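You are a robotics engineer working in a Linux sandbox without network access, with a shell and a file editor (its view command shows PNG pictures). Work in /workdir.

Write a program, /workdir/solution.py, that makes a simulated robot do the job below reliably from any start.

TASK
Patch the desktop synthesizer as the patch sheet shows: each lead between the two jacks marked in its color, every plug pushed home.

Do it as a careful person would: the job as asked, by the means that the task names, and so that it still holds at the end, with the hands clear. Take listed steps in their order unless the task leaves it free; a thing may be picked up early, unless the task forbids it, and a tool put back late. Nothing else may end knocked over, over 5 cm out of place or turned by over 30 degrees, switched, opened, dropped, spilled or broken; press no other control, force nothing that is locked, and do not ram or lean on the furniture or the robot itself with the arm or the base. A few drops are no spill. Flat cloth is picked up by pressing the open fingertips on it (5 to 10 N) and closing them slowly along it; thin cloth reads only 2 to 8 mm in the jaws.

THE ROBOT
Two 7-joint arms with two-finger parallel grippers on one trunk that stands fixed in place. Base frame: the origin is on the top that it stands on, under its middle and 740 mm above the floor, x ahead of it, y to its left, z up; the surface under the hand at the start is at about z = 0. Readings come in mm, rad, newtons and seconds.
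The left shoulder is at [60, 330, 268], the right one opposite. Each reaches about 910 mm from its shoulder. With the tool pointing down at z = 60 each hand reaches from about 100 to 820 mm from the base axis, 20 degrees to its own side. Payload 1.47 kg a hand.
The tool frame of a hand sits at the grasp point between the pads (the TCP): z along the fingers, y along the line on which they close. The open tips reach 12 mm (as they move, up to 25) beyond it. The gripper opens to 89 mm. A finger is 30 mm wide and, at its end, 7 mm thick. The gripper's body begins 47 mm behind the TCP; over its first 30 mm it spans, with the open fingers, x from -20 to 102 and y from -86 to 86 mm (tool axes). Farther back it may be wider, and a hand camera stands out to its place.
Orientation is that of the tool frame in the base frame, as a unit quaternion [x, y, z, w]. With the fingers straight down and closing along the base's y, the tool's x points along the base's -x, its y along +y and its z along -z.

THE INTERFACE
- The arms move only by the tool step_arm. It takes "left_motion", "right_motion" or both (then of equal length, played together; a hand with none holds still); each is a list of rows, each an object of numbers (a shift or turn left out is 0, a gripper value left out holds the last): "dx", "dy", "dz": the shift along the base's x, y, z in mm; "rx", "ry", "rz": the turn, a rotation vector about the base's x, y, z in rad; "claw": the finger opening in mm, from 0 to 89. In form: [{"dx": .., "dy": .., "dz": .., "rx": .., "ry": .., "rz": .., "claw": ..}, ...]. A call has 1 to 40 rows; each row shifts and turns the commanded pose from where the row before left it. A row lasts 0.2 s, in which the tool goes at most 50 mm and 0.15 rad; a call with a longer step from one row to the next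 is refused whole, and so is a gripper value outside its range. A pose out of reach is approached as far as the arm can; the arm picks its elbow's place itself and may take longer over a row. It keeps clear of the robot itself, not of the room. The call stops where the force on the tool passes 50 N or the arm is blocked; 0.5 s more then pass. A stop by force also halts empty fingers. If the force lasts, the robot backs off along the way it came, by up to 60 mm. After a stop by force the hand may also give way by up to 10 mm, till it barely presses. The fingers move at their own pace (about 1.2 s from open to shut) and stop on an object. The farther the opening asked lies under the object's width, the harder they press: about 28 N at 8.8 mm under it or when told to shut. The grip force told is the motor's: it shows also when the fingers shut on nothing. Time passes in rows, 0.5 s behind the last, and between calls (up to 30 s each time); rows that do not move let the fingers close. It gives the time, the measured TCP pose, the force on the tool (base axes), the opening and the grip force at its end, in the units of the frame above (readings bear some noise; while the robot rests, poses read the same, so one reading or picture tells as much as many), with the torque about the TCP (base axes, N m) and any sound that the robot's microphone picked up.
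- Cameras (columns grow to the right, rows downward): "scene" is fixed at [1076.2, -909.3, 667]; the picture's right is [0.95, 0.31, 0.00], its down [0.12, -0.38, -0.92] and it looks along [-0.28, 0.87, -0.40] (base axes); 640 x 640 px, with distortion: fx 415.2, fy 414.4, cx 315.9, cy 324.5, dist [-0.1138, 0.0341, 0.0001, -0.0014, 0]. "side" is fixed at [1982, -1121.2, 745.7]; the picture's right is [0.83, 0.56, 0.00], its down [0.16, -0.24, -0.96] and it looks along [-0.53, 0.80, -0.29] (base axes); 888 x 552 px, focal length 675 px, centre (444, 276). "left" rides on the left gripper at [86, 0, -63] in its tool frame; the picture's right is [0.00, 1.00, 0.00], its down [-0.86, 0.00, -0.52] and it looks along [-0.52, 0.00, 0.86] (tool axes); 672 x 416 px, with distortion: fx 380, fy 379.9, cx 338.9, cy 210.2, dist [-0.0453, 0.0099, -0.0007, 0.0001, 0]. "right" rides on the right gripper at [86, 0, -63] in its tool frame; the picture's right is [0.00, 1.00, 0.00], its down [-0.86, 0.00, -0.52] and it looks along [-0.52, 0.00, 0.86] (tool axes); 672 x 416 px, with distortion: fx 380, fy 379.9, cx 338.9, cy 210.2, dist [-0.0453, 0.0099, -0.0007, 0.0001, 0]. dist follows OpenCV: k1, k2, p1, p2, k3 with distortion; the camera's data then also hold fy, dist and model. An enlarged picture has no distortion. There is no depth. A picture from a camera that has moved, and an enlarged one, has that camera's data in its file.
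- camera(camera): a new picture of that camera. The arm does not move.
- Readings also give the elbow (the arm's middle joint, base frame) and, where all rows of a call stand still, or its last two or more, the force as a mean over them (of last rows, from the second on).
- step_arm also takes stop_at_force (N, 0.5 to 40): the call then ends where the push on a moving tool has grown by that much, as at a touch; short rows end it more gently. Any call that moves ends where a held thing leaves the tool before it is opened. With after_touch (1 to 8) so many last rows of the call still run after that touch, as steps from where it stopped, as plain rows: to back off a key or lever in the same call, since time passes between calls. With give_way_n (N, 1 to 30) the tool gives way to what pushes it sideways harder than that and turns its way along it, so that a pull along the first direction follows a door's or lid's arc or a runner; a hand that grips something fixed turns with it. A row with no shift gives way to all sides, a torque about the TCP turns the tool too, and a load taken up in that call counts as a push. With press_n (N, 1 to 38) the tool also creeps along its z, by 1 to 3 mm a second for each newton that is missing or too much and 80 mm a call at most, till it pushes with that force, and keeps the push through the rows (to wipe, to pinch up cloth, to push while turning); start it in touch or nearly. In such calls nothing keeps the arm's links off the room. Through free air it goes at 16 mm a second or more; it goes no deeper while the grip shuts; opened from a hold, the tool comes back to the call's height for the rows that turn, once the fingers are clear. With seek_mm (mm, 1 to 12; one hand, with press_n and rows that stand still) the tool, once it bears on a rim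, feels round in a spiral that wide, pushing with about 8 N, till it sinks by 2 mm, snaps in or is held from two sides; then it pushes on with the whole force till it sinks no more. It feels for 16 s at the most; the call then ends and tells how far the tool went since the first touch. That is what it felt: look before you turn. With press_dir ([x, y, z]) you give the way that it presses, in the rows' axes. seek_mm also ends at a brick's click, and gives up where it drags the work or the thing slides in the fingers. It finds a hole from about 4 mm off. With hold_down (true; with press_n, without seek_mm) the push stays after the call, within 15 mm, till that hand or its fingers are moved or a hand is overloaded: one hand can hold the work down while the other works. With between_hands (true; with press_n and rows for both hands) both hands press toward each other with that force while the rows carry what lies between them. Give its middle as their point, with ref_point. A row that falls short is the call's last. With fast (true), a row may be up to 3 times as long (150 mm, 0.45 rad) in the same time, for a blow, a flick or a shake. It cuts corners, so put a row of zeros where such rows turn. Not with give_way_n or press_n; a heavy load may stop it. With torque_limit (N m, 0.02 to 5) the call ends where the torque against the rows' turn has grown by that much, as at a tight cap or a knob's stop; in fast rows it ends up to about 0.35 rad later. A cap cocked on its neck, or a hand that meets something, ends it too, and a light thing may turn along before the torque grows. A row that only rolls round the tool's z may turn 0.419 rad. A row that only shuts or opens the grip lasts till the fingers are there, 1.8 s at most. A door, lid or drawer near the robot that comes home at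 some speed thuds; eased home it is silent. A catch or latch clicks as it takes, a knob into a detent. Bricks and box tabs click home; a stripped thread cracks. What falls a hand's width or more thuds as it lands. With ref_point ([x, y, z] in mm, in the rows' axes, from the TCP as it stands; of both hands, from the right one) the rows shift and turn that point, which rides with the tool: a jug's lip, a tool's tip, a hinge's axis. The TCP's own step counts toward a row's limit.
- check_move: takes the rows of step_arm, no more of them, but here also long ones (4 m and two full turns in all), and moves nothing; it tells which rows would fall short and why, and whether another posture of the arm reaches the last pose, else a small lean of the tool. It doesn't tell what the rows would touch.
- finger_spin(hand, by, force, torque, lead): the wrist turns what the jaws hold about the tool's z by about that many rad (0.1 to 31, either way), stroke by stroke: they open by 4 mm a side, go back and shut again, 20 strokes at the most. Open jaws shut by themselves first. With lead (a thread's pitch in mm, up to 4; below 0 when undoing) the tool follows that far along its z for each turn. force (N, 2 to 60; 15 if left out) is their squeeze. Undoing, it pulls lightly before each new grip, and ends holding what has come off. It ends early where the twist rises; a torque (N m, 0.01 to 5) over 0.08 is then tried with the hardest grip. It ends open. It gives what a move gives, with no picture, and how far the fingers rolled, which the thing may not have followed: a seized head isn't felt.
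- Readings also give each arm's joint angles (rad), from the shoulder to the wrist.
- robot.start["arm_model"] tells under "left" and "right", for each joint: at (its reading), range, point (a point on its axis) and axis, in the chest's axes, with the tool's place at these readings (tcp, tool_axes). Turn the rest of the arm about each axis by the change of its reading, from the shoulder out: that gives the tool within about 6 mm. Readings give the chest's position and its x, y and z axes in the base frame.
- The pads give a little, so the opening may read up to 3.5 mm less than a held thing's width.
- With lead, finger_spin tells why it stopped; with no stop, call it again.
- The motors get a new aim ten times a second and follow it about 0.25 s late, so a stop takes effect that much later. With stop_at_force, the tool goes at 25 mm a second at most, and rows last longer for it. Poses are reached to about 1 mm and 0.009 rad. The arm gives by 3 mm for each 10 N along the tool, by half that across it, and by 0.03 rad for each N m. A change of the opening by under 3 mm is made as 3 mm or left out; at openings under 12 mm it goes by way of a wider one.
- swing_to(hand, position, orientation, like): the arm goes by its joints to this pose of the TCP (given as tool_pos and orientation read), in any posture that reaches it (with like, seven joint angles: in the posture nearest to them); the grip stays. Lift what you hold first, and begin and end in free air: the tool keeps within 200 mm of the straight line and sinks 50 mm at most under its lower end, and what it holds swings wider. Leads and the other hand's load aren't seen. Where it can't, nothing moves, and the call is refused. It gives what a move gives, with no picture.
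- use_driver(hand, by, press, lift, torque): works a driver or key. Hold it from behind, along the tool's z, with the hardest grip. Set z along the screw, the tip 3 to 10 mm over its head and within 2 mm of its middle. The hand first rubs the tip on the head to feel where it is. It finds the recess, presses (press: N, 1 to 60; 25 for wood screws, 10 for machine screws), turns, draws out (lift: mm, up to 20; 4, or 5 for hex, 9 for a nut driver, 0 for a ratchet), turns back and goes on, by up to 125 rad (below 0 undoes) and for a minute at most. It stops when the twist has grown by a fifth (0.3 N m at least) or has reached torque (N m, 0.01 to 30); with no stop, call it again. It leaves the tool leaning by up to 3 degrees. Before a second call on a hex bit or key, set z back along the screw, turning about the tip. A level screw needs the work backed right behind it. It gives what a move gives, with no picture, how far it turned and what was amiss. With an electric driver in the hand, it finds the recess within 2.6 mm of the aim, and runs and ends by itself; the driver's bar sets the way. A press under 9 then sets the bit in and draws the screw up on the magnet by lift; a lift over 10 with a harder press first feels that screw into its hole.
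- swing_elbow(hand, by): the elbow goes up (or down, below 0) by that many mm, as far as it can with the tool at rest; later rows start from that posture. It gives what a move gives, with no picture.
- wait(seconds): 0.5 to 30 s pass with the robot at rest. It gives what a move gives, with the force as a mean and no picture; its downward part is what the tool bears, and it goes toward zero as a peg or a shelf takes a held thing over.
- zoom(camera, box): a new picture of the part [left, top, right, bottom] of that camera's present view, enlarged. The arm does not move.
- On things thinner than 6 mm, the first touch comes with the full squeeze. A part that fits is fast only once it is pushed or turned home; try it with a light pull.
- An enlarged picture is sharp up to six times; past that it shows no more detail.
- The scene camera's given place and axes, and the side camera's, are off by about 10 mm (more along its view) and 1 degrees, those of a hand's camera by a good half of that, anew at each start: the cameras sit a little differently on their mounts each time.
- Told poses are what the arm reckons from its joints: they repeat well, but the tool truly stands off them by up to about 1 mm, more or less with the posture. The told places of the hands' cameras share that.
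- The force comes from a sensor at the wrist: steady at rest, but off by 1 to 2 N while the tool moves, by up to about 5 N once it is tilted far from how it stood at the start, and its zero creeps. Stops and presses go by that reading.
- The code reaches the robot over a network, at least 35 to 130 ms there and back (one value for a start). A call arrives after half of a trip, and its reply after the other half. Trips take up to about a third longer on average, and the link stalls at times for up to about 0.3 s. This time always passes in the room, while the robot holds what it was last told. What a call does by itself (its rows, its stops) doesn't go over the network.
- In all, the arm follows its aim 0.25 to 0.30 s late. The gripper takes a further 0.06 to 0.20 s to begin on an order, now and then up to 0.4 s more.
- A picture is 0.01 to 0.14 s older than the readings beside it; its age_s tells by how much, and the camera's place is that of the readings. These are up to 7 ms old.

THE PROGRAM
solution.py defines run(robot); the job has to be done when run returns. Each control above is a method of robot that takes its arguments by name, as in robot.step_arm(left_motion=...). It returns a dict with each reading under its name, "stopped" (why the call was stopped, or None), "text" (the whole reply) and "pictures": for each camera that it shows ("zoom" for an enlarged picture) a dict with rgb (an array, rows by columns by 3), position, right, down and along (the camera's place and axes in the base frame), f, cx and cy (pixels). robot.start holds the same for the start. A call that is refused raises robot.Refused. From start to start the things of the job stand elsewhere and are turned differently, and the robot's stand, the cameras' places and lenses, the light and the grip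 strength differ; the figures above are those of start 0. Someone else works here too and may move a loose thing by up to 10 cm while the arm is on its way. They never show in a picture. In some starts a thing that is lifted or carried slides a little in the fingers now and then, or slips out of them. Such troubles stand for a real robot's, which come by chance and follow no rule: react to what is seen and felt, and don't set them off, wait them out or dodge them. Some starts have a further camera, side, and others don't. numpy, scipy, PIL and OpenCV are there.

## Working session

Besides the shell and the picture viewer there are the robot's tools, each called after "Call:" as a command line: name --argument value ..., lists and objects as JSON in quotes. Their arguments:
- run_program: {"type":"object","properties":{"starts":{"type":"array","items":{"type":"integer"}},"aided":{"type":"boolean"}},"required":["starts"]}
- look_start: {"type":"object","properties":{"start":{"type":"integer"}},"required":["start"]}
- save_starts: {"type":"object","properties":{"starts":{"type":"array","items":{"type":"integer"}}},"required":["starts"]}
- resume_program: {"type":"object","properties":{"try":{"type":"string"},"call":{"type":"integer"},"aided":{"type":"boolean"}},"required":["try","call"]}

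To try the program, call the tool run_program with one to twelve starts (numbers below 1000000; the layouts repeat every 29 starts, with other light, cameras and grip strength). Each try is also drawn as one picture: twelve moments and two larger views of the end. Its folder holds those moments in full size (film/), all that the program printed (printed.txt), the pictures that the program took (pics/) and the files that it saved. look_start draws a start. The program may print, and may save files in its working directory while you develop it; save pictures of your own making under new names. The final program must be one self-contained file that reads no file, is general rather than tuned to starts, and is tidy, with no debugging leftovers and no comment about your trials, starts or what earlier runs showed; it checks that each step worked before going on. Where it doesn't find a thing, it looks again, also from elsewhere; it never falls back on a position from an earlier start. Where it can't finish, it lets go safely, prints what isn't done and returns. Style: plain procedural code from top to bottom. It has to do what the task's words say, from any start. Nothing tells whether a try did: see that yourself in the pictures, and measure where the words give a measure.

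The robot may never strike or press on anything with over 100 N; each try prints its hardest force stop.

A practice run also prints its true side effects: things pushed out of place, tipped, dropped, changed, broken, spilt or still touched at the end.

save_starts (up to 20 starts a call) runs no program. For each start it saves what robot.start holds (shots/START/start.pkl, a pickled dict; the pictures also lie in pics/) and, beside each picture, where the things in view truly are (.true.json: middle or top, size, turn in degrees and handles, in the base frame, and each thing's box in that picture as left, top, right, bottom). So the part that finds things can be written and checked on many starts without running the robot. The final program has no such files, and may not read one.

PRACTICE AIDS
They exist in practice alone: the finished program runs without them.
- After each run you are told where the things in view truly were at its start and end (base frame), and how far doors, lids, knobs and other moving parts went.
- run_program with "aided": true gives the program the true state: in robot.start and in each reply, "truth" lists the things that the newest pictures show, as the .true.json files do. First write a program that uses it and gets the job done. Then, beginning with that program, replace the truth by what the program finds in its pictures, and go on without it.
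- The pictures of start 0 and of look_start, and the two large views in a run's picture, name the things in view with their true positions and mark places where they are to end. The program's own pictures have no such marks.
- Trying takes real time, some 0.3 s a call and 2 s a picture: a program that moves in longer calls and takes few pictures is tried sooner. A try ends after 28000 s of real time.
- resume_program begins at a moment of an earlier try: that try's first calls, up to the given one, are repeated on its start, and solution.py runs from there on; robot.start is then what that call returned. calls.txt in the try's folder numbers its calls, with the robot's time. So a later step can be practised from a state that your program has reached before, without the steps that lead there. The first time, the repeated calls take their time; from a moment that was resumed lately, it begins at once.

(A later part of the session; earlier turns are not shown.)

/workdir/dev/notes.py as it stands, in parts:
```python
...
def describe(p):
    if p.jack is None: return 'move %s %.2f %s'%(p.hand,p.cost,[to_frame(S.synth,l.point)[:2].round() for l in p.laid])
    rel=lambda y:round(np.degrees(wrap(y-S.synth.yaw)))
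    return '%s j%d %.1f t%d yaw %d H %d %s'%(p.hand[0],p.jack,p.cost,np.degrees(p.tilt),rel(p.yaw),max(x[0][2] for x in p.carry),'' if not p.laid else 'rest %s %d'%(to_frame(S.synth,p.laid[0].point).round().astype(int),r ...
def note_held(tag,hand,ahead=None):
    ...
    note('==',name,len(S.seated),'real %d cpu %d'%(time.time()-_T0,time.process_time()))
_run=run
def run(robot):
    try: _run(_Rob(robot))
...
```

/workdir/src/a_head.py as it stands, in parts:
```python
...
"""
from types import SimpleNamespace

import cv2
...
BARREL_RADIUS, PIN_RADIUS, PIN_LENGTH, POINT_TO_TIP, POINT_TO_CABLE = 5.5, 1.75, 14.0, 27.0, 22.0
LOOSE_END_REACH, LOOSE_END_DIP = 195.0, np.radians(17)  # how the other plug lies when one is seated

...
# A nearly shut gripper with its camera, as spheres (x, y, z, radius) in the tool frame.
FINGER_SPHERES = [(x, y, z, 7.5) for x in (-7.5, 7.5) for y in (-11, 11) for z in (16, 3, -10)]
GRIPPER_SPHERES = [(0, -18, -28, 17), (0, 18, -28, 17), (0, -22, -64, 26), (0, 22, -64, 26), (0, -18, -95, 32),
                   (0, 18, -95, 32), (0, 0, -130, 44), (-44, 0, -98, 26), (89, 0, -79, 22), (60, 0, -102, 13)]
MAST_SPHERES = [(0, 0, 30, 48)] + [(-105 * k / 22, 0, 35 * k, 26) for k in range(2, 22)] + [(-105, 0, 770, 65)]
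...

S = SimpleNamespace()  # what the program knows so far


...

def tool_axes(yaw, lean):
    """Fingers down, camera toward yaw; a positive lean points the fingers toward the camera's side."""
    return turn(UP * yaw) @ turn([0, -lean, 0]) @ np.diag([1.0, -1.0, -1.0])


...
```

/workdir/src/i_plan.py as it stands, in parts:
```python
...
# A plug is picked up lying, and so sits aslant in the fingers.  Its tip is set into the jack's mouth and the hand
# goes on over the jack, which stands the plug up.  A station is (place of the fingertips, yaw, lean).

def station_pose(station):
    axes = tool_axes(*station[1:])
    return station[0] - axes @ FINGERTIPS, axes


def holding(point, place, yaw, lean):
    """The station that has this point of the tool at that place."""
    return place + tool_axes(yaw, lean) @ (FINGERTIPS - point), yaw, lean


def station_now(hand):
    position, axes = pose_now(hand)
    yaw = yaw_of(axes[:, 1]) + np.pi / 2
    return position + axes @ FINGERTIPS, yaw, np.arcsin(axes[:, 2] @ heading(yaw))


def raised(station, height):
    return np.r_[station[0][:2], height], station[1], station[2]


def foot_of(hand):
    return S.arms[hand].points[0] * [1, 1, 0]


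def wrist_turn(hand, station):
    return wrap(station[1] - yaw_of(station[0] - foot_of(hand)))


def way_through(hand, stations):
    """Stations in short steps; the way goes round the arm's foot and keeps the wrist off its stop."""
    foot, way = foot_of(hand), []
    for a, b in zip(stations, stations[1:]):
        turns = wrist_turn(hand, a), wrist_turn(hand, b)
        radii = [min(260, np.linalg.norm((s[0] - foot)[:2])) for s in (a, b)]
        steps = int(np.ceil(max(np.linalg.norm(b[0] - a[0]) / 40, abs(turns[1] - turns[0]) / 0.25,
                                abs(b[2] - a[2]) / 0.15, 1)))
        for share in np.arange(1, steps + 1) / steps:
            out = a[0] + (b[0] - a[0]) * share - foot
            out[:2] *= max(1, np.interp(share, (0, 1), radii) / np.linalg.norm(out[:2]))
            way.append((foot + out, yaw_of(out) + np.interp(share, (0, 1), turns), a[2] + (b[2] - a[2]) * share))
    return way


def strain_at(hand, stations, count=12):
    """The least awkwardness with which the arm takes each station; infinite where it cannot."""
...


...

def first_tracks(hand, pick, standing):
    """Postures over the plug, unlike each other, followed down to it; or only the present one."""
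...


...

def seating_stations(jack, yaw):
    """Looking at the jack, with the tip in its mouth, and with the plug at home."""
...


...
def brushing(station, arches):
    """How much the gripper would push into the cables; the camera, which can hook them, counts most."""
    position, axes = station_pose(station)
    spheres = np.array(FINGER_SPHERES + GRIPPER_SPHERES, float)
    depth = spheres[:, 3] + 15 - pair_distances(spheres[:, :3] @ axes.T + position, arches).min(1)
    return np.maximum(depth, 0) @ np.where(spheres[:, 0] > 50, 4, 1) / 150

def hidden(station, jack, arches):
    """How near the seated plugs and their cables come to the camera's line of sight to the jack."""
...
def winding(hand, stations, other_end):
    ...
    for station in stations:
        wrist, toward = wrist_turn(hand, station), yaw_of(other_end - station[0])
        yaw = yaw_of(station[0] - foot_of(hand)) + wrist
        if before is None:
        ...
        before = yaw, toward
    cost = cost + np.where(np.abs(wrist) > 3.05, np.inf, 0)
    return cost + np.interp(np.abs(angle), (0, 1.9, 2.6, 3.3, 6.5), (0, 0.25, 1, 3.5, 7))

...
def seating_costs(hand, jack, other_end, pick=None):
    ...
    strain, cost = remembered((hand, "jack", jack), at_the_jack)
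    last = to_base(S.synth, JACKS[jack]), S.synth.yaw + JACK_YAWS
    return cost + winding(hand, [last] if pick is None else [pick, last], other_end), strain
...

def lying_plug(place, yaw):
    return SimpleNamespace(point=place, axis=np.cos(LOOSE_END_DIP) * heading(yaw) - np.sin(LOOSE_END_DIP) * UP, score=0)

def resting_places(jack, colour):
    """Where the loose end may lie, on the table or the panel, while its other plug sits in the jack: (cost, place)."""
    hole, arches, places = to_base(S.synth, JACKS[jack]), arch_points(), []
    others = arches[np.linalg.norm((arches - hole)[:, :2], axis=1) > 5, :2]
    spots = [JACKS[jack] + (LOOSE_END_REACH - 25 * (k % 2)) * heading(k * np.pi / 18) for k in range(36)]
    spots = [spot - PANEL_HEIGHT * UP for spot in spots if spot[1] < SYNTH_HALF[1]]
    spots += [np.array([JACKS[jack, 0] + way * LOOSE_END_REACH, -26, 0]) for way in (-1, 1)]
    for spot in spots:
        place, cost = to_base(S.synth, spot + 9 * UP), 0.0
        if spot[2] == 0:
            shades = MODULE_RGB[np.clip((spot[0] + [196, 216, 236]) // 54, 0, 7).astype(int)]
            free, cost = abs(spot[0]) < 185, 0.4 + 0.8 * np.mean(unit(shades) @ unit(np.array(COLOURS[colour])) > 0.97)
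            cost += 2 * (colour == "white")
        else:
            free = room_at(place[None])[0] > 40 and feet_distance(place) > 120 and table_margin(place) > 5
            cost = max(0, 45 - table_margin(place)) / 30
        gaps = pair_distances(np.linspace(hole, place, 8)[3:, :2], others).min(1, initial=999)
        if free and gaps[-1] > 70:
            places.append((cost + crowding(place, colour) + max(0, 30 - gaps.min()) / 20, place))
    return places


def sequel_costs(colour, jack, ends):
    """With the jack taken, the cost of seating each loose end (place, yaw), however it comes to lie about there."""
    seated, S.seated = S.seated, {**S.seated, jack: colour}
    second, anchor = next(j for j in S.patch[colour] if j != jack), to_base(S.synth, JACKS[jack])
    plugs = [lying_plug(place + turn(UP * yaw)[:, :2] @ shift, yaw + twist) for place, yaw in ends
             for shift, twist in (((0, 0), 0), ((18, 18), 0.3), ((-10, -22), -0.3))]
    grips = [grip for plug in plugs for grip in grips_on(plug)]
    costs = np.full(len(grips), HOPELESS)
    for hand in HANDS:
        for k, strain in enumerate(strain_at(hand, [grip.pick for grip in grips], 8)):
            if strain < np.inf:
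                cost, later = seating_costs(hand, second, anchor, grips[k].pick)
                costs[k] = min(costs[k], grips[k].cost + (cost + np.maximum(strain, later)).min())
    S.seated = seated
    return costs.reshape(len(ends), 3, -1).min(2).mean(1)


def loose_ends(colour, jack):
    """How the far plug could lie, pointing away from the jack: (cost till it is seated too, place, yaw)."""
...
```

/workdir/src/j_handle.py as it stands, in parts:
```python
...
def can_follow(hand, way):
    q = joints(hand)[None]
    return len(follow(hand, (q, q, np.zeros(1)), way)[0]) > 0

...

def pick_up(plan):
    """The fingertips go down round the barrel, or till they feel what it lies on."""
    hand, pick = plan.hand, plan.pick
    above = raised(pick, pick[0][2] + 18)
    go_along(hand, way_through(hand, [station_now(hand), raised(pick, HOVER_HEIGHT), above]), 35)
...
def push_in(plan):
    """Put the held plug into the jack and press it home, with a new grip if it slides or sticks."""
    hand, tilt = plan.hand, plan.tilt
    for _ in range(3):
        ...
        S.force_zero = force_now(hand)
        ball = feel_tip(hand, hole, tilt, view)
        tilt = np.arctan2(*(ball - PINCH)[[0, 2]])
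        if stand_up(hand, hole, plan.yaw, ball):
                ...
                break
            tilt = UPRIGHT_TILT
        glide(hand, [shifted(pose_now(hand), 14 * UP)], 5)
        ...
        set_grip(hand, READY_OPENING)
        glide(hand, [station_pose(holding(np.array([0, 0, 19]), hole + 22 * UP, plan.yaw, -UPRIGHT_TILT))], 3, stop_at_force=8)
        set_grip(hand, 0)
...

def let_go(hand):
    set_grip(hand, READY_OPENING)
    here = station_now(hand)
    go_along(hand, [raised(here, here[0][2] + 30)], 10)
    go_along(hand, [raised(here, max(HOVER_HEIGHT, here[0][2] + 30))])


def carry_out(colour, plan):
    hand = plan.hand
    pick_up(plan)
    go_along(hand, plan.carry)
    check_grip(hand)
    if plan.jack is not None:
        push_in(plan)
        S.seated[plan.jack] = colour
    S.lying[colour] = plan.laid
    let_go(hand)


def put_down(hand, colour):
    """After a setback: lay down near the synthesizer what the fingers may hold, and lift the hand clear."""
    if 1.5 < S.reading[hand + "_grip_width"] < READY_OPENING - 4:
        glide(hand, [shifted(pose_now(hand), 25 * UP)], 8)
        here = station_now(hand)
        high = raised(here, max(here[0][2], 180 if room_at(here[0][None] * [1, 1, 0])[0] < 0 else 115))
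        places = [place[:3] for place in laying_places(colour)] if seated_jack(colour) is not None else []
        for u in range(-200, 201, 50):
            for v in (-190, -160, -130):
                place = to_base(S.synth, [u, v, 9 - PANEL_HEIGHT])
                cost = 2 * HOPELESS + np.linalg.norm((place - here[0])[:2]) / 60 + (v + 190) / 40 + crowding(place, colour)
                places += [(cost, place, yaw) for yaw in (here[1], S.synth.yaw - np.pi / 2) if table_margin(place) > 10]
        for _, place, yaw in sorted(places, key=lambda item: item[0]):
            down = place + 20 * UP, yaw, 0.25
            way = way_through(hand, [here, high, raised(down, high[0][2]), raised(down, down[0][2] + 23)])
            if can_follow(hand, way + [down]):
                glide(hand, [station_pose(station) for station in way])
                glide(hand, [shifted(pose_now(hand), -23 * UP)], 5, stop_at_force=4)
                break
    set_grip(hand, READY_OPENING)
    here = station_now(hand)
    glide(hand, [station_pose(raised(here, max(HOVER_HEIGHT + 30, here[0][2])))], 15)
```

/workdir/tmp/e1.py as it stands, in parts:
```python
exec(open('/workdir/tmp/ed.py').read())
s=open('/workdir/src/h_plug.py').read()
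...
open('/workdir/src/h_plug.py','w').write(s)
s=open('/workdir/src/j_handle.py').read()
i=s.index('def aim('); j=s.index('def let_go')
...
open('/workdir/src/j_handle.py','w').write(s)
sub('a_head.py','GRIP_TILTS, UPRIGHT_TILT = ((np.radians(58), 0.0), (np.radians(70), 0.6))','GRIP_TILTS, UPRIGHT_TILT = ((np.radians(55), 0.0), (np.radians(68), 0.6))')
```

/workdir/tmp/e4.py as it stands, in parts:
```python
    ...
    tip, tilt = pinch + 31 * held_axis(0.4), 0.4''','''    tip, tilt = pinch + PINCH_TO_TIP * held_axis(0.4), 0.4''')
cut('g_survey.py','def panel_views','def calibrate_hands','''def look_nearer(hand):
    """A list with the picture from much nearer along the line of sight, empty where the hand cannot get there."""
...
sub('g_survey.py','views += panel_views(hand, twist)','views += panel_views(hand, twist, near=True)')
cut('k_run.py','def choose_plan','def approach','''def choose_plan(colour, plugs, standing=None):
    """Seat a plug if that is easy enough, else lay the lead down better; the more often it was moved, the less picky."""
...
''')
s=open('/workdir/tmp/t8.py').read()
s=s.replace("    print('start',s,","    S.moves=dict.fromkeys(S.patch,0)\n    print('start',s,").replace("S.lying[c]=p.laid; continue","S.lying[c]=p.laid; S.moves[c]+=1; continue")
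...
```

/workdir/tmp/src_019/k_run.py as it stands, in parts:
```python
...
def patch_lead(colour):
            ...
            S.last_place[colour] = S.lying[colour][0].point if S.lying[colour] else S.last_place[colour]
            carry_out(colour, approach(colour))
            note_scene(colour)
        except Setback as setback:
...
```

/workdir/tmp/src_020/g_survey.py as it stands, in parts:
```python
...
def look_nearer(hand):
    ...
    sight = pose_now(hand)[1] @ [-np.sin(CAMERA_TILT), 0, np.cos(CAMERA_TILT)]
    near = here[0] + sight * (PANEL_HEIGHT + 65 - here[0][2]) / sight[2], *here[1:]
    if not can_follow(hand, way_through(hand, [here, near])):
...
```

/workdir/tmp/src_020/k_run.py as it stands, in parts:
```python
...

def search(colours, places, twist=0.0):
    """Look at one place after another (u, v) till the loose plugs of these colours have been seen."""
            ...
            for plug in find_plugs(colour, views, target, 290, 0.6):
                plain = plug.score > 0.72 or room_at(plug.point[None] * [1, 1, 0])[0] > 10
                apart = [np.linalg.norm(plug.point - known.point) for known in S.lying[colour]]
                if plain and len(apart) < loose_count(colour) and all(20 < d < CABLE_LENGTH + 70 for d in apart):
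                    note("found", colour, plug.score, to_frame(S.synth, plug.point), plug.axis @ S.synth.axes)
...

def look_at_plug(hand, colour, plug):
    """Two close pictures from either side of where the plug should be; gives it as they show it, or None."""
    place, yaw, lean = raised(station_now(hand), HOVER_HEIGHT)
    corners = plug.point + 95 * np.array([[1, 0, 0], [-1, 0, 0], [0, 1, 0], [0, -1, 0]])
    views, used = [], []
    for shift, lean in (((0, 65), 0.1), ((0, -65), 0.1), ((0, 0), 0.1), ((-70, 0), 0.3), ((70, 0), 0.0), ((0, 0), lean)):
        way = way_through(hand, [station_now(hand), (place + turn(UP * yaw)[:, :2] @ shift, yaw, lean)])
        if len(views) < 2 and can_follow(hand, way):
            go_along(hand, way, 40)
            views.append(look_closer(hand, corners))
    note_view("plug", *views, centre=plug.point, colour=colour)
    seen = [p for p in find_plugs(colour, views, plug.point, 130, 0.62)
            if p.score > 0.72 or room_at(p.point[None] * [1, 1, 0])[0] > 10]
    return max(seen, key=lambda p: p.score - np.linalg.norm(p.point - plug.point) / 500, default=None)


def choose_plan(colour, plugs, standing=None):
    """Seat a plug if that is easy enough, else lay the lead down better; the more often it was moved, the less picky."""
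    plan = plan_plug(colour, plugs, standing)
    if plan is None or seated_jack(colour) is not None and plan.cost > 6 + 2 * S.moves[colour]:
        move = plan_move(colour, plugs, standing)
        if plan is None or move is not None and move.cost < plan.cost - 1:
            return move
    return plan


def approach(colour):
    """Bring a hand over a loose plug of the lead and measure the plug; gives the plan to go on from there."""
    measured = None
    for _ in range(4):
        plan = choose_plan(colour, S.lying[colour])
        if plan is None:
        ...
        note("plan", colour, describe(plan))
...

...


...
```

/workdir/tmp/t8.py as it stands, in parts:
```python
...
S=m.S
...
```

View /workdir/tmp/m.png

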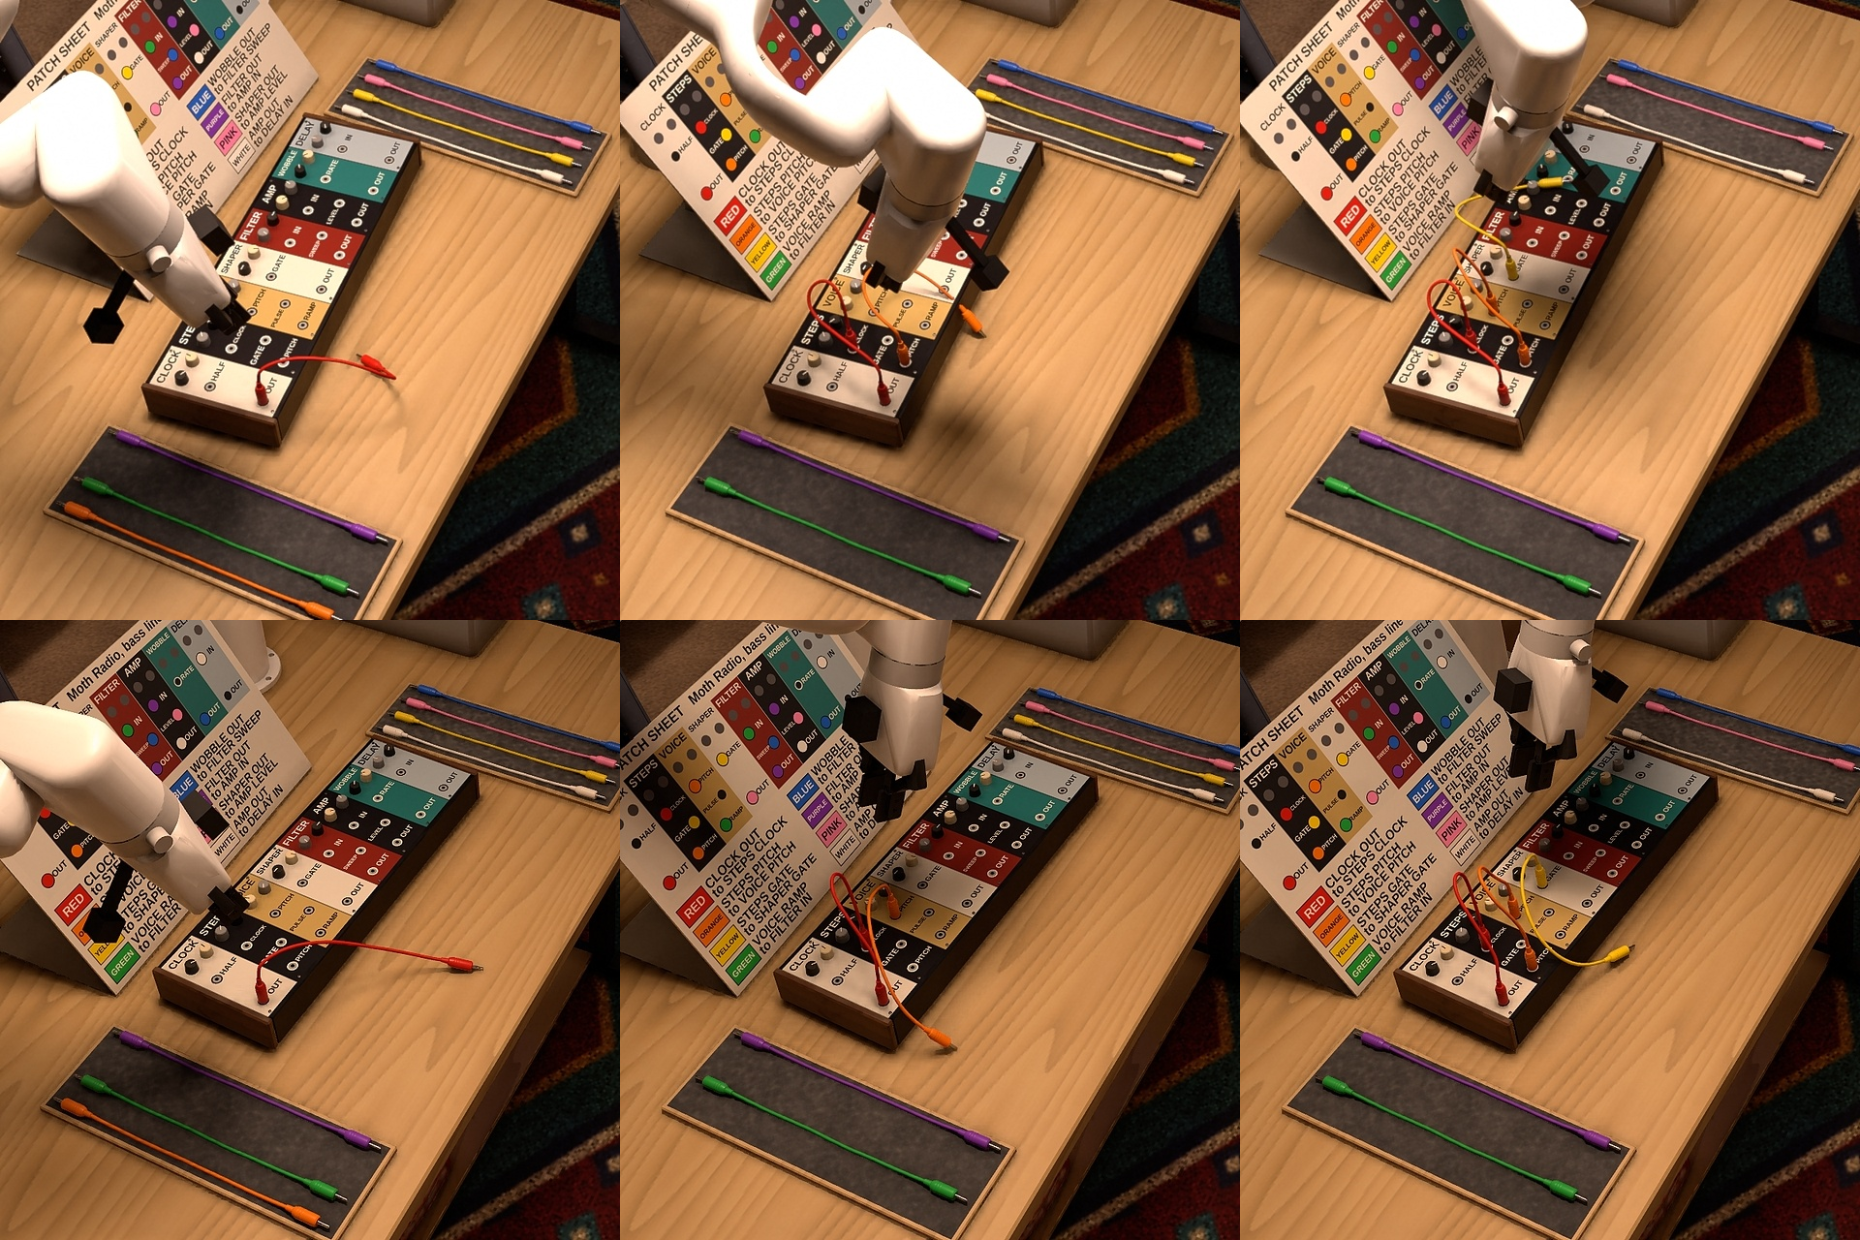

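```bash
cd /workdir; cp -r src tmp/src_022; grep -c "caught True" runs/022_start7/log.txt; grep -E "caught False|stuck|touched at" runs/022_start*/log.txt | cut -c1-130; cat > tmp/e2.py <<'EOF'
exec(open('/workdir/tmp/ed.py').read())
sub('a_head.py','from types import SimpleNamespace\n','from collections import namedtuple\nfrom types import SimpleNamespace\n')
sub('a_head.py','LOOSE_END_REACH, LOOSE_END_DIP = 195.0, np.radians(17)  # how the other plug lies when one is seated',
 'LOOSE_END_REACH, LOOSE_END_DIP = 215.0, np.radians(17)  # how the other plug lies when one is seated\nHANGS_BEHIND, HANGS_BELOW = 65.0, 285.0  # where its tip hangs from the fingertips')
sub('a_head.py','for z in (16, 3, -10)]\n','for z in (16, 3, -10)]\nFINGER_SPHERES += [(x, y, 22, 1.5) for x in (-12.5, 12.5) for y in (-16.5, 16.5)]\n')
sub('a_head.py','S = SimpleNamespace()  # what the program knows so far\n','Station = namedtuple("Station", "place yaw lean roll", defaults=[0.0, 0.0])  # the fingertips and the tool\'s angles\nS = SimpleNamespace()  # what the program knows so far\n')
sub('a_head.py','def tool_axes(yaw, lean):','def tool_axes(yaw, lean, roll=0.0):')
sub('a_head.py','turn(UP * yaw) @ turn([0, -lean, 0]) @ np.diag([1.0, -1.0, -1.0])','Rotation.from_euler("ZXY", [yaw, roll, -lean]).as_matrix() * [1, -1, -1]')
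sub('g_survey.py','near = here[0] + sight * (PANEL_HEIGHT + 65 - here[0][2]) / sight[2], *here[1:]','near = here._replace(place=here.place + sight * (PANEL_HEIGHT + 65 - here.place[2]) / sight[2])')
f='i_plan.py'
cut(f,'# goes on over the jack','def foot_of','''# goes on over the jack, which stands the plug up.

def station_pose(station):
    axes = tool_axes(*station[1:])
    return station.place - axes @ FINGERTIPS, axes


def holding(point, place, axes):
    """The station that has this point of the tool at that place."""
    yaw, roll, pitch = Rotation.from_matrix(axes * [1, -1, -1]).as_euler("ZXY")
    return Station(place + axes @ (FINGERTIPS - point), yaw, -pitch, roll)


def station_now(hand):
    return holding(np.zeros(3), *pose_now(hand))


def raised(station, height):
    return station._replace(place=np.r_[station.place[:2], height])


def lifted(station, by):
    return raised(station, station.place[2] + by)


''')
cut(f,'def wrist_turn','def strain_at','''def wrist_turn(hand, station):
    return wrap(station.yaw - yaw_of(station.place - foot_of(hand)))


def way_through(hand, stations):
    """Stations in short steps; the way goes round the arm's foot and keeps the wrist off its stop."""
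    foot, way = foot_of(hand), []
    for a, b in zip(stations, stations[1:]):
        first, last = (np.array([wrist_turn(hand, s), s.lean, s.roll, min(260, np.linalg.norm((s.place - foot)[:2]))])
                       for s in (a, b))
        steps = int(np.ceil(max(np.linalg.norm(b.place - a.place) / 40, *np.abs(last - first)[:3] / [0.25, 0.15, 0.15], 1)))
        for share in np.arange(1, steps + 1) / steps:
            wrist, lean, roll, radius = first + (last - first) * share
            out = a.place + (b.place - a.place) * share - foot
            out[:2] *= max(1, radius / np.linalg.norm(out[:2]))
            way.append(Station(foot + out, yaw_of(out) + wrist, lean, roll))
    return way


''')
cut(f,'def first_tracks','def seating_stations','''def present_track(hand):
    q = joints(hand)[None]
    return q, q, np.zeros(1)


def first_tracks(hand, pick, standing):
    """Postures over the plug, unlike each other, followed down to it; or only the present one."""
    over = raised(pick, HOVER_HEIGHT)
    if standing:
        return follow(hand, present_track(hand), way_through(hand, [station_now(hand), over, pick]))
    starts = []
    for q in postures(S.arms[hand], station_pose(over), PARKED, ARCH_HEIGHT, 72) if gripper_fits(pick) else []:
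        if all(np.abs(q - other).max() > 0.25 for other in starts):
            starts.append(q)
    starts = np.array(starts[:14]).reshape(-1, 7)
    return follow(hand, (starts, starts, np.zeros(len(starts))), way_through(hand, [over, pick]))


def gripper_spheres(station):
    position, axes = station_pose(station)
    spheres = np.array(FINGER_SPHERES + GRIPPER_SPHERES, float)
    return spheres[:, :3] @ axes.T + position, spheres[:, 3]


def gripper_fits(station):
    centres, radii = gripper_spheres(station)
    return (np.minimum(room_at(centres), centres[:, 2]) > radii).all()


def dip_of(plug):
    return np.arcsin(-plug.axis[2])


def seating_grips(plug, rolls=(0.0,)):
    """The pads take only a short piece of the barrel, with their rear corner, so that it can turn."""
    place, dip = plug.point - (PINCH_TO_TIP - POINT_TO_TIP) * plug.axis, dip_of(plug)
    leans = {max(-0.1, np.pi / 2 - tilt - dip): cost for tilt, cost in GRIP_TILTS[::-1]}
    return [SimpleNamespace(plug=plug, tilt=np.pi / 2 - dip - lean, cost=cost + 1.5 * abs(roll),
                            pick=holding(PINCH, place, turn(roll * plug.axis) @ tool_axes(yaw_of(plug.axis), lean)))
            for lean, cost in leans.items() if lean < 0.75 for roll in rolls]


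def moving_grips(plug, rolls=(0.0,)):
    """Grips that serve only to lay the plug elsewhere."""
    return [SimpleNamespace(plug=plug, cost=abs(lean) + 1.5 * abs(roll),
                            pick=holding(np.array([-22 * lean, 0, 19 + 6 * abs(lean) + 3 * abs(roll)]), plug.point,
                                         turn(roll * plug.axis) @ tool_axes(yaw_of(plug.axis) + flip, lean)))
            for flip in (0, np.pi) for lean in (0, 0.4, -0.4) for roll in rolls]


def takings(grips, standing):
    """The grips that a hand can reach, each with that hand and its tracks."""
    found = [SimpleNamespace(**vars(grip), hand=hand, tracks=first_tracks(hand, grip.pick, standing))
             for hand in ([standing] if standing else HANDS) for grip in grips]
    return [taking for taking in found if len(taking.tracks[0])]


def jack_station(jack, yaw, back, height):
    """The pinch so far before the jack and so high over it."""
    place = to_base(S.synth, JACKS[jack] + UP * height) - back * heading(yaw)
    return holding(PINCH, place, tool_axes(yaw, -UPRIGHT_TILT))


''')
cut(f,'    position, axes = station_pose(station)\n    spheres = np.array(FINGER_SPHERES + GRIPPER_SPHERES, float)\n    depth','def hidden','''    centres, radii = gripper_spheres(station)
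    depth = radii + 15 - pair_distances(centres, arches).min(1)
    return np.maximum(depth, 0) @ [4 if sphere[0] > 50 else 1 for sphere in FINGER_SPHERES + GRIPPER_SPHERES] / 150


''')
sub(f,'yaw_of(other_end - station[0])\n        yaw = yaw_of(station[0] - foot_of(hand)) + wrist','yaw_of(other_end - station.place)\n        yaw = yaw_of(station.place - foot_of(hand)) + wrist')
sub(f,'''    cost = cost + np.where(np.abs(wrist) > 3.05, np.inf, 0)
''','''    cost = cost + np.where(np.abs(wrist) > 3.05, np.inf, 0) + 0.25 * angle ** 2 * (len(stations) == 1)
''')
sub(f,'last = to_base(S.synth, JACKS[jack]), S.synth.yaw + JACK_YAWS','last = Station(to_base(S.synth, JACKS[jack]), S.synth.yaw + JACK_YAWS)')
cut(f,'def resting_places',None,'''def resting_places(jack, colour):
    """Where the loose plug may lie, on the table or the panel, while the other sits in the jack: (cost, plug)."""
    hole, arches, places = to_base(S.synth, JACKS[jack]), arch_points(), []
    others = arches[np.linalg.norm((arches - hole)[:, :2], axis=1) > 5, :2]
    spots = [JACKS[jack] + LOOSE_END_REACH * heading(angle) for angle in np.radians(np.arange(0, 360, 10))]
    spots = [spot - PANEL_HEIGHT * UP for spot in spots if spot[1] < SYNTH_HALF[1]]
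    spots += [np.array([JACKS[jack, 0] + way * LOOSE_END_REACH, -30, 0]) for way in (-1, 1)]
    for spot in spots:
        place = to_base(S.synth, spot + 9 * UP)
        plug = lying_plug(place, yaw_of(place - hole))
        if spot[2] == 0:
            shades = MODULE_RGB[np.clip((spot[0] + [196, 216, 236]) // 54, 0, 7).astype(int)]
            free, cost = abs(spot[0]) < 175, 0.8 + 0.8 * np.mean(unit(shades) @ unit(np.array(COLOURS[colour])) > 0.97)
            cost += 2 * (colour == "white")
        else:
            both = np.array([place, touchdown_of(plug)])
            room, margin = room_at(both).min(), table_margin(both[1])
            free = room > 35 and feet_distance(both) > 105 and margin > 0
            cost = max(0, 35 - margin) / 30 + max(0, 65 - room) / 30
        gaps = pair_distances(np.linspace(hole, place, 8)[2:, :2], others).min(1, initial=999)
        if free and gaps[-1] > 70:
            places.append((cost + crowding(place, colour) + max(0, 35 - gaps.min()) / 20, plug))
    return places


def scattered_cost(plug, jack, anchor):
    """About what it would cost to seat the plug in the jack, however it comes to lie round about there."""
    yaw, costs = yaw_of(plug.axis), []
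    for shift, twist in (((0, 0), 0), ((5, 20), 0.3), ((-15, -20), -0.3)):
        grips = seating_grips(lying_plug(plug.point + turn(UP * yaw)[:, :2] @ shift, yaw + twist))
        costs.append(HOPELESS)
        for hand in HANDS:
            for grip, strain in zip(grips, strain_at(hand, [grip.pick for grip in grips], 8)):
                if strain < np.inf:
                    cost, later = seating_costs(hand, jack, anchor, grip.pick)
                    costs[-1] = min(costs[-1], grip.cost + (cost + np.maximum(strain, later)).min())
    return np.mean(costs)


def loose_ends(colour, jack):
    """How the far plug could lie while the other sits in the jack: (cost till it is seated too, plug)."""
    def work():
        places, ends = resting_places(jack, colour), []
        seated, S.seated = S.seated, {**S.seated, jack: colour}
        second = next(j for j in S.patch[colour] if j != jack)
        for cost, plug in places:
            rough = scattered_cost(plug, second, to_base(S.synth, JACKS[jack]))
            plan = plan_seating(colour, takings(seating_grips(plug), None), 12) if rough < HOPELESS else None
            ends.append((cost + (rough + (plan.cost if plan else 1.5 * HOPELESS)) / 2, plug))
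        S.seated = seated
        return ends

    return remembered(("ends", jack), work)


def carry_legs(pick, last, touchdown, arches, hanging_height):
    """From the pick to the last station, over the cables between; a lead that hangs free is laid down on the way."""
    first = pick.place if touchdown is None else touchdown + HANGS_BEHIND * heading(last.yaw)
    line = np.linspace(first, last.place, 12)[:12 if touchdown is None else 9]
    near = pair_distances(arches[:, :2], line[:, :2]).min(1) < 35
    height = np.clip(arches[near, 2].max(initial=0) + 35, 135, 225)
    start, end = [pick, lifted(pick, 30)], [raised(Station(last.place, last.yaw), height), last]
    if touchdown is None:
        return [start + [raised(pick, max(height, pick.place[2] + 55))] + end]
    over = raised(Station(first, last.yaw), max(hanging_height, first[2] + HANGS_BELOW + 30))
    drawn = raised(Station(first + 0.35 * (last.place - first), last.yaw), max(first[2] + HANGS_BELOW - 35, height))
    return [start + [raised(Station(pick.place - 60 * heading(pick.yaw), pick.yaw), hanging_height), over, raised(over, first[2] + HANGS_BELOW + 30)],
            [raised(over, first[2] + HANGS_BELOW + 30), raised(over, first[2] + HANGS_BELOW), drawn] + end]


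def hanging_clear(way, arches, flip):
    """Whether a lead that hangs from the fingers passes everything on the level part of the way."""
    top = max(s.place[2] for s in way)
    points = np.array([s.place - HANGS_BEHIND * heading(s.yaw + flip) - UP * drop for s in way if s.place[2] > top - 1
                       for drop in (60, 130, 200, 255)])
    feet = pair_distances(points[:, :2], np.array([foot_of(hand)[:2] for hand in HANDS]))
    return min(room_at(points).min() - 25, feet.min() - 90, pair_distances(points, arches).min() - 45) > 0


def try_legs(taking, make_legs, after, hanging):
    """A plan for the legs made for the least height at which a hanging lead passes everything, or None."""
    hand, arches = taking.hand, arch_points()
    flip = np.pi * (taking.plug.axis @ heading(taking.pick.yaw) < 0)
    for height in (345, 400, 470):
        legs = [way_through(hand, stations) for stations in make_legs(height)]
        if not hanging or hanging_clear(legs[0], arches, flip):
            first, _, worst = follow(hand, taking.tracks, sum(legs, []) + way_through(hand, after))
            if len(first):
                return SimpleNamespace(taking=taking, legs=legs, cost=worst.min(), posture=first[worst.argmin()], jack=None)
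            break
    return None


def seating_choices(colour, options):
    """Every way to seat a plug, as (hoped cost, cost without strain, taking, jack, the far plug, yaw)."""
    anchor, choices = seated_jack(colour), []
    if anchor is None:
        ends = [(jack, *end) for jack in S.patch[colour] for end in loose_ends(colour, jack)]
    else:
        ends = [(jack, 0, lying_plug(to_base(S.synth, JACKS[anchor]), 0)) for jack in S.patch[colour] if jack != anchor]
    for taking in options:
        switch = 0.3 * (np.abs(joints(other_hand(taking.hand)) - PARKED).max() > 0.35)
        for jack, end_cost, far in ends:
            cost, strain = seating_costs(taking.hand, jack, far.point, None if anchor is None else taking.pick)
            cost = cost + end_cost + switch + taking.cost
            hope = cost + np.maximum(strain, taking.tracks[2].min())
            choices += [(hope[k], cost[k], taking, jack, far, S.synth.yaw + JACK_YAWS[k]) for k in np.flatnonzero(hope < np.inf)]
    return sorted(choices, key=lambda choice: choice[0])


def plan_seating(colour, options, patience=250):
    """The best plan found to seat a plug after one of these takings, or None."""
    arches, hanging, best, tried = arch_points(), seated_jack(colour) is None, None, []
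    for hope, cost, taking, jack, far, yaw in seating_choices(colour, options) if options else []:
        if len(tried) > patience or best and (hope > best.cost - 0.1 or len(tried) > 40):
            break
        if tried.count((id(taking), jack, yaw)) < 3:
            tried.append((id(taking), jack, yaw))
            seating, touchdown = seating_stations(jack, yaw), touchdown_of(far) if hanging else None
            plan = try_legs(taking, lambda height: carry_legs(taking.pick, seating[0], touchdown, arches, height),
                            seating + [raised(seating[-1], HOVER_HEIGHT)], hanging)
            if plan and (best is None or cost + plan.cost < best.cost):
                best = plan
                best.cost, best.jack, best.yaw, best.laid = cost + plan.cost, jack, yaw, [far] * hanging
    return best


def laying_places(colour):
    """How to lay a lead down for a better pick: (cost, its loose plugs, the held one first)."""
    if seated_jack(colour) is not None:
        return [(cost, [plug]) for cost, plug in loose_ends(colour, seated_jack(colour))]
    lines = [np.linspace(far, far + (CABLE_LENGTH + 2 * POINT_TO_CABLE) * heading(S.synth.yaw + angle), 12)
             for u in range(-180, 181, 60) for v in (-135, -170, -205) for angle in np.radians([0, 20, -20, 180, 160, 200])
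             for far in [to_base(S.synth, [u, v, BARREL_RADIUS - PANEL_HEIGHT])]]
    pairs = [(crowding(line, colour), [lying_plug(a, yaw_of(a - b), 0) for a, b in (line[[-1, 0]], line[[0, -1]])])
             for line in lines if room_at(line).min() > 25 and feet_distance(line) > 90 and table_margin(line[-1]) > 10]
    picks = [seating_grips(plug)[0].pick for _, pair in pairs for plug in pair]
    strains = np.min([strain_at(hand, picks) for hand in HANDS], 0).reshape(-1, 2).min(1) if picks else []
    return [(min(strain, HOPELESS) + 0.3 * cost, pair) for strain, (cost, pair) in zip(strains, pairs)]


def laying_legs(taking, down, laid, height):
    """From the pick to the station at which the plug is let go; a free lead is drawn out from its far plug."""
    pick = taking.pick
    if len(laid) == 1:
        height = max(115, pick.place[2] + 60)
        return [[pick, raised(pick, height), raised(down, height), lifted(down, 25)]]
    drawn = [down._replace(place=laid[1].point + reach * laid[0].axis + z * UP) for reach, z in
             ((40, height), (40, HANGS_BELOW + 30), (40, HANGS_BELOW), (165, 185), (262, 75))]
    return [[pick, raised(pick, height), *drawn[:2]], [*drawn[1:], lifted(down, 25)]]


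def plan_laying(colour, options):
    """The best plan found to lay the lead down, after one of these takings, where it can be picked up well; or None."""
    best, places = None, laying_places(colour) if options else []
    choices = [(cost + taking.cost + 2 * sum(np.linalg.norm(laid[0].point - old) < 45 for old in S.laid_at[colour]), taking, laid)
               for cost, laid in places for taking in options]
    for cost, taking, laid in sorted(choices, key=lambda choice: choice[0] + choice[1].tracks[2].min())[:200]:
        if best and cost + taking.tracks[2].min() > best.cost - 0.1:
            break
        old, new = (tool_axes(yaw_of(plug.axis), -dip_of(plug)) for plug in (taking.plug, laid[0]))
        position, axes = station_pose(taking.pick)
        down = holding((taking.plug.point - position) @ axes, laid[0].point + 7 * UP, new @ old.T @ axes)
        plan = try_legs(taking, lambda height: laying_legs(taking, down, laid, height),
                        [lifted(down, 25), down, raised(down, HOVER_HEIGHT)], len(laid) > 1) if gripper_fits(down) else None
        if plan and (best is None or cost + plan.cost < best.cost):
            best = plan
            best.cost, best.laid = cost + plan.cost, laid
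    return best


def choose_plan(colour, plugs, standing=None):
    """Seat a plug if that is easy enough, else lay the lead down better; the more often it was moved, the less picky."""
    enough, seatings, layings = 6 + 2 * len(S.laid_at[colour]), [], []
    for rolls in ((0.0,), (0.3, -0.3, 0.6, -0.6)):
        seatings.append(plan_seating(colour, takings([g for plug in plugs for g in seating_grips(plug, rolls)], standing)))
        seating = min(filter(None, seatings), key=lambda plan: plan.cost, default=None)
        if seating and seating.cost < 4:
            break
    if seating and (seating.cost < enough or seated_jack(colour) is None):
        return seating
    for rolls in ((0.0,), (0.3, -0.3, 0.6, -0.6)):
        laying = plan_laying(colour, takings([g for plug in plugs for g in moving_grips(plug, rolls)], standing))
        if laying:
            return laying if seating is None or laying.cost < seating.cost - 1 else seating
    return seating
''')
cut(f,'def lying_plug','def resting_places','''def lying_plug(place, yaw, dip=LOOSE_END_DIP):
    return SimpleNamespace(point=place, axis=np.cos(dip) * heading(yaw) - np.sin(dip) * UP, score=0)


def touchdown_of(plug):
    """Where a hanging plug's tip is set down, so that it is drawn a little before it lies like this."""
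    return plug.point + (POINT_TO_TIP + 8) * heading(yaw_of(plug.axis)) - 9 * UP


''')
f='j_handle.py'
sub(f,'''    q = joints(hand)[None]
    return len(follow(hand, (q, q, np.zeros(1)), way)[0]) > 0''','''    return len(follow(hand, present_track(hand), way)[0]) > 0''')
sub(f,'def pick_up(plan):','def pick_up(hand, pick):')
sub(f,'''    hand, pick = plan.hand, plan.pick
    above = raised(pick, pick[0][2] + 18)''','''    above = lifted(pick, 18)''')
sub(f,'hand, tilt = plan.hand, plan.tilt','hand = plan.taking.hand')
sub(f,'ball = feel_tip(hand, hole, tilt, view)\n        tilt = np','ball = feel_tip(hand, hole, S.tilt, view)\n        S.tilt = np')
sub(f,'            tilt = UPRIGHT_TILT','            S.tilt = UPRIGHT_TILT')
sub(f,'glide(hand, [station_pose(holding(np.array([0, 0, 19]), hole + 22 * UP, plan.yaw, -UPRIGHT_TILT))], 3, stop_at_force=8)','axes = tool_axes(plan.yaw, -UPRIGHT_TILT)\n        glide(hand, [(hole + 22 * UP - axes @ [0, 0, 19], axes)], 3, stop_at_force=8)')
cut(f,'def let_go',None,'''def let_go(hand):
    set_grip(hand, READY_OPENING)
    clear = lifted(station_now(hand), 30)
    glide(hand, [station_pose(clear)], 10)
    glide(hand, [station_pose(raised(clear, max(HOVER_HEIGHT, clear.place[2])))])


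def carry(plan):
    """Take the held plug along the plan's legs, letting a hanging lead come to rest between them."""
    hand = plan.taking.hand
    for count, leg in enumerate(plan.legs):
        if count:
            note_hang(plan)
            command("wait", seconds=2)
        go_along(hand, leg, 12 if count else 25)
        check_grip(hand)
    note_far(plan)
    if plan.jack is None:
        glide(hand, [shifted(pose_now(hand), -25 * UP)], 5, stop_at_force=4)


def carry_out(colour, plan):
    hand, S.tilt = plan.taking.hand, plan.taking.tilt
    pick_up(hand, plan.taking.pick)
    carry(plan)
    if plan.jack is None:
        S.laid_at[colour].append(plan.laid[0].point)
    else:
        push_in(plan)
        S.seated[plan.jack] = colour
    S.lying[colour] = plan.laid
    let_go(hand)
    note_far(plan)


def put_down(hand, colour):
    """After a setback: lay down what the fingers may hold, and lift the hand clear."""
    S.lying[colour] = []
    if 1.5 < S.reading[hand + "_grip_width"] < READY_OPENING - 4:
        glide(hand, [shifted(pose_now(hand), 25 * UP)], 8)
        axis = pose_now(hand)[1] @ held_axis(S.tilt)
        plug = SimpleNamespace(point=pinch_now(hand) + (PINCH_TO_TIP - POINT_TO_TIP) * axis, axis=axis)
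        plan = plan_laying(colour, [SimpleNamespace(hand=hand, plug=plug, pick=station_now(hand), cost=0, tracks=present_track(hand))])
        try:
            if plan:
                carry(plan)
                S.lying[colour] = plan.laid
        except Setback as setback:
            print("While laying it down:", setback)
    let_go(hand)
''')
sub('i_plan.py','SimpleNamespace(plug=plug, cost=abs(lean)','SimpleNamespace(plug=plug, tilt=np.pi / 2 - flip, cost=abs(lean)')
f='k_run.py'
cut(f,'def look_at_plug','def patch_lead','''def look_at_plug(hand, colour, plug):
    """Close pictures from several sides of where the plug should be; gives it as they show it, or None."""
    over = raised(station_now(hand), HOVER_HEIGHT)
    corners = plug.point + 95 * np.array([[1, 0, 0], [-1, 0, 0], [0, 1, 0], [0, -1, 0]])
    views, best = [], None
    for shift, lean in (((0, 65), 0.1), ((0, -65), 0.1), ((-70, 0), 0.3), ((70, 0), -0.1), ((0, 0), 0.1), ((0, 0), None)):
        viewpoint = over if lean is None else Station(over.place + turn(UP * over.yaw)[:, :2] @ shift, over.yaw, lean)
        way = way_through(hand, [station_now(hand), viewpoint])
        if not can_follow(hand, way):
            continue
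        go_along(hand, way, 40)
        views.append(look_closer(hand, corners))
        if len(views) > 1:
            best = max(filter(plausible, find_plugs(colour, views, plug.point, 130, 0.62)), default=None,
                       key=lambda seen: seen.score - np.linalg.norm(seen.point - plug.point) / 500)
            if len(views) > 3 or best and best.score > 0.82:
                break
    note_view("plug", *views, centre=plug.point, colour=colour)
    return best


def approach(colour):
    """Bring a hand over a loose plug of the lead and measure the plug; gives the plan to go on from there."""
    measured = None
    for _ in range(4):
        plan = choose_plan(colour, S.lying[colour])
        if plan is None:
            raise Setback("no way to take a plug of the %s lead" % colour)
        note("plan", colour, describe(plan))
        S.hand, expected = plan.taking.hand, plan.taking.plug
        park(other_hand(S.hand))
        travel(S.hand, plan.posture)
        if expected is measured:
            return plan
        measured = look_at_plug(S.hand, colour, expected)
        if measured is None:
            raise Setback("the %s plug is not where it was" % colour)
        note_seen(colour, measured, expected)
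        S.lying[colour] = [measured if plug is expected else plug for plug in S.lying[colour]]
        close = choose_plan(colour, [measured], S.hand)
        if close is not None and (close.jack is None) <= (plan.jack is None) and close.cost < plan.cost + 1:
            note("then", describe(close))
            return close
    raise Setback("no steady plan for the %s lead" % colour)


''')
sub(f,'''                plain = plug.score > 0.72 or room_at(plug.point[None] * [1, 1, 0])[0] > 10
''','')
sub(f,'if plain and len(apart)','if plausible(plug) and len(apart)')
sub(f,'def search(','''def plausible(plug):
    """The panel's colours can look like a plug, so more is asked of one seen there."""
    return plug.score > 0.72 or room_at(plug.point[None] * [1, 1, 0])[0] > 10


def search(''')
sub(f,'''            plan = approach(colour)
            S.moves[colour] += plan.jack is None
            carry_out(colour, plan)
''','''            carry_out(colour, approach(colour))
''')
sub(f,'''            put_down(S.hand, colour)
            S.lying[colour] = []
''','''            put_down(S.hand, colour)
''')
sub(f,'S.moves = dict.fromkeys(S.patch, 0)','S.laid_at = {colour: [] for colour in S.patch}')
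s=open('/workdir/dev/notes.py').read()
s=s.replace("return 'move %s %.2f %s'%(p.hand,p.cost,","return 'move %s %.2f roll %.1f %s'%(p.taking.hand,p.cost,p.taking.pick.roll,")
s=s.replace("'%s j%d %.1f t%d yaw %d H %d %s'%(p.hand[0],p.jack,p.cost,np.degrees(p.tilt),rel(p.yaw),max(x[0][2] for x in p.carry),","'%s j%d %.1f t%d r%d yaw %d H %d %s'%(p.taking.hand[0],p.jack,p.cost,np.degrees(p.taking.tilt),np.degrees(p.taking.pick.roll),rel(p.yaw),max(x[0][2] for x in p.legs[0]),")
s=s.replace("_run=run\n",'''def _far(plan,c0):
    if 'truth' not in S.robot.start or not plan.laid: return None
    c=S.robot.start['pictures']['scene']; d=(c0-c['position'])@np.c_[c['right'],c['down'],c['along']]; px=np.array([c['cx'],c['cy']])+c['f']*d[:2]/d[2]
    lo,hi=np.clip(px-45,0,580),np.clip(px+45,60,640); S.robot.zoom(camera='scene',box=[int(x) for x in(*lo,*hi)])
    T=[t for t in S.robot.truth or [] if t['name']==S.colour+' mini plug' and np.linalg.norm(t['centre']-c0)<140 and np.linalg.norm(t['centre']-pose_now(plan.taking.hand)[0])>60]
    return min(T,key=lambda t:np.linalg.norm(t['centre']-c0)) if T else None
HANG=0
def note_hang(plan):
    st=station_now(plan.taking.hand); out=[]
    for k in range(HANG):
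        t=_far(plan,st.place-65*heading(st.yaw)-265*UP)
        if t: out.append(((t['centre']-st.place)@turn(UP*st.yaw)).round().astype(int).tolist())
        command('wait',seconds=0.5)
    if HANG: note('hang',out)
def note_far(plan):
    t=HANG and plan.laid and _far(plan,plan.laid[-1].point)
    if t: note('far',to_frame(S.synth,t['centre']).round(),'tilt',t['tilt'])
_carry_out=carry_out
def carry_out(colour,plan):
    S.colour=colour; _carry_out(colour,plan)
_run=run
''')
open('/workdir/dev/notes.py','w').write(s)
s=open('/workdir/tmp/t8.py').read()
s=s.replace("S.moves=dict.fromkeys(S.patch,0)","S.laid_at={c:[] for c in S.patch}").replace("p.hand","p.taking.hand").replace("S.moves[c]+=1","S.laid_at[c].append(p.laid[0].point)")
s=s.replace("S.table=cv2","pts+=list(m.to_base(S.synth,[[u,-200,0] for u in(-225,225)])[:,:2]); S.table=cv2")
open('/workdir/tmp/t8.py','w').write(s)
EOF
python3 tmp/e2.py; ./b.sh dev/truth.py; (time python3 tmp/t8.py 5) > tmp/o1.txt 2>&1 & (python3 tmp/t8.py 1 > tmp/o2.txt 2>&1); wait; cat tmp/o1.txt tmp/o2.txt
```

```text
6
runs/022_start7/log.txt: 409.4   touched at [ 1.1 -0.2 15.9]
start 5 feet [ 288.9  367.  -370.4  337.5]
red r j1 1.4 t55 r0 yaw -180 H 345 rest [ -14 -164  -41] -30 4s  | r j2 0.7 t55 r0 yaw -20 H 135  0s
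ora r j4 2.8 t55 r0 yaw -140 H 363 rest [ 69 -30   9] 7 6s  | r j5 0.4 t55 r0 yaw -20 H 135  0s
yel l j3 4.0 t55 r0 yaw 80 H 345 rest [  41 -162  -41] -40 6s  | l j8 0.4 t55 r0 yaw -20 H 135  0s
gre r j10 2.2 t55 r0 yaw -20 H 345 rest [-122 -157  -41] -130 5s  | r j7 0.4 t55 r0 yaw -100 H 219  0s
pin l j14 2.0 t55 r0 yaw 40 H 345 rest [ -73 -162  -41] -140 5s  | l j9 0.8 t55 r0 yaw -100 H 216  0s
pur r j12 4.4 t55 r0 yaw -20 H 345 rest [-170 -164  -41] -150 7s  | r j13 2.4 t55 r0 yaw -160 H 213  0s
blu l j17 3.0 t55 r0 yaw 20 H 345 rest [ -62 -164  -41] -150 5s  | l j11 1.9 t55 r0 yaw -80 H 224  0s
whi l j15 2.8 t55 r0 yaw -140 H 345 rest [ 272 -130  -41] -20 5s  | l j18 0.4 t55 r0 yaw -20 H 135  0s

real	0m47.552s
user	0m46.989s
sys	0m0.389s
start 1 feet [-530.5 -140.4  128.  -184. ]
whi move right 1.91 roll 0.0 [array([-336.,  -69.]), array([ -60., -170.])] 3s  | move right 3.51 roll 0.0 [array([-336.,  -69.]), array([ -60., -170.])] 3s  | move right 5.51 roll 0.0 [array([-336.,  -69.]), array([ -60., -170.])] 3s  | move right 7.51 roll 0.0 [array([-336.,  -69.]), array([ -60., -170.])] 3s
blu r j11 13.5 t55 r0 yaw 140 H 345 rest [ 224 -132  -41] -30 3s  | move right 14.23 roll -0.3 [array([ 224., -132.])] 1s  | move right 16.23 roll -0.3 [array([ 224., -132.])] 1s  | move right 18.23 roll -0.3 [array([ 224., -132.])] 1s
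pur l j13 6.3 t55 r0 yaw -40 H 364 rest [-145  -30    9] -170 5s  | l j12 1.1 t55 r0 yaw 160 H 135  0s
pin r j14 4.4 t68 r-17 yaw 80 H 470 rest [ -73 -162  -41] -140 3s  | l j9 0.7 t55 r0 yaw -120 H 135  0s
gre r j7 6.4 t55 r0 yaw 60 H 345 rest [-294 -130  -41] -160 4s  | r j10 4.1 t55 r0 yaw -160 H 149  1s
yel r j3 6.8 t68 r-17 yaw 60 H 470 rest [-310 -132  -41] -150 4s  | l j8 2.5 t55 r0 yaw -60 H 149  0s
ora r j4 5.9 t55 r0 yaw -100 H 345 rest [-348   18  -41] 160 7s  | r j5 2.7 t55 r0 yaw -160 H 224  0s
red r j2 3.7 t55 r0 yaw -120 H 345 rest [-358   45  -41] 170 5s  | r j1 0.8 t55 r0 yaw -140 H 135  0s
```

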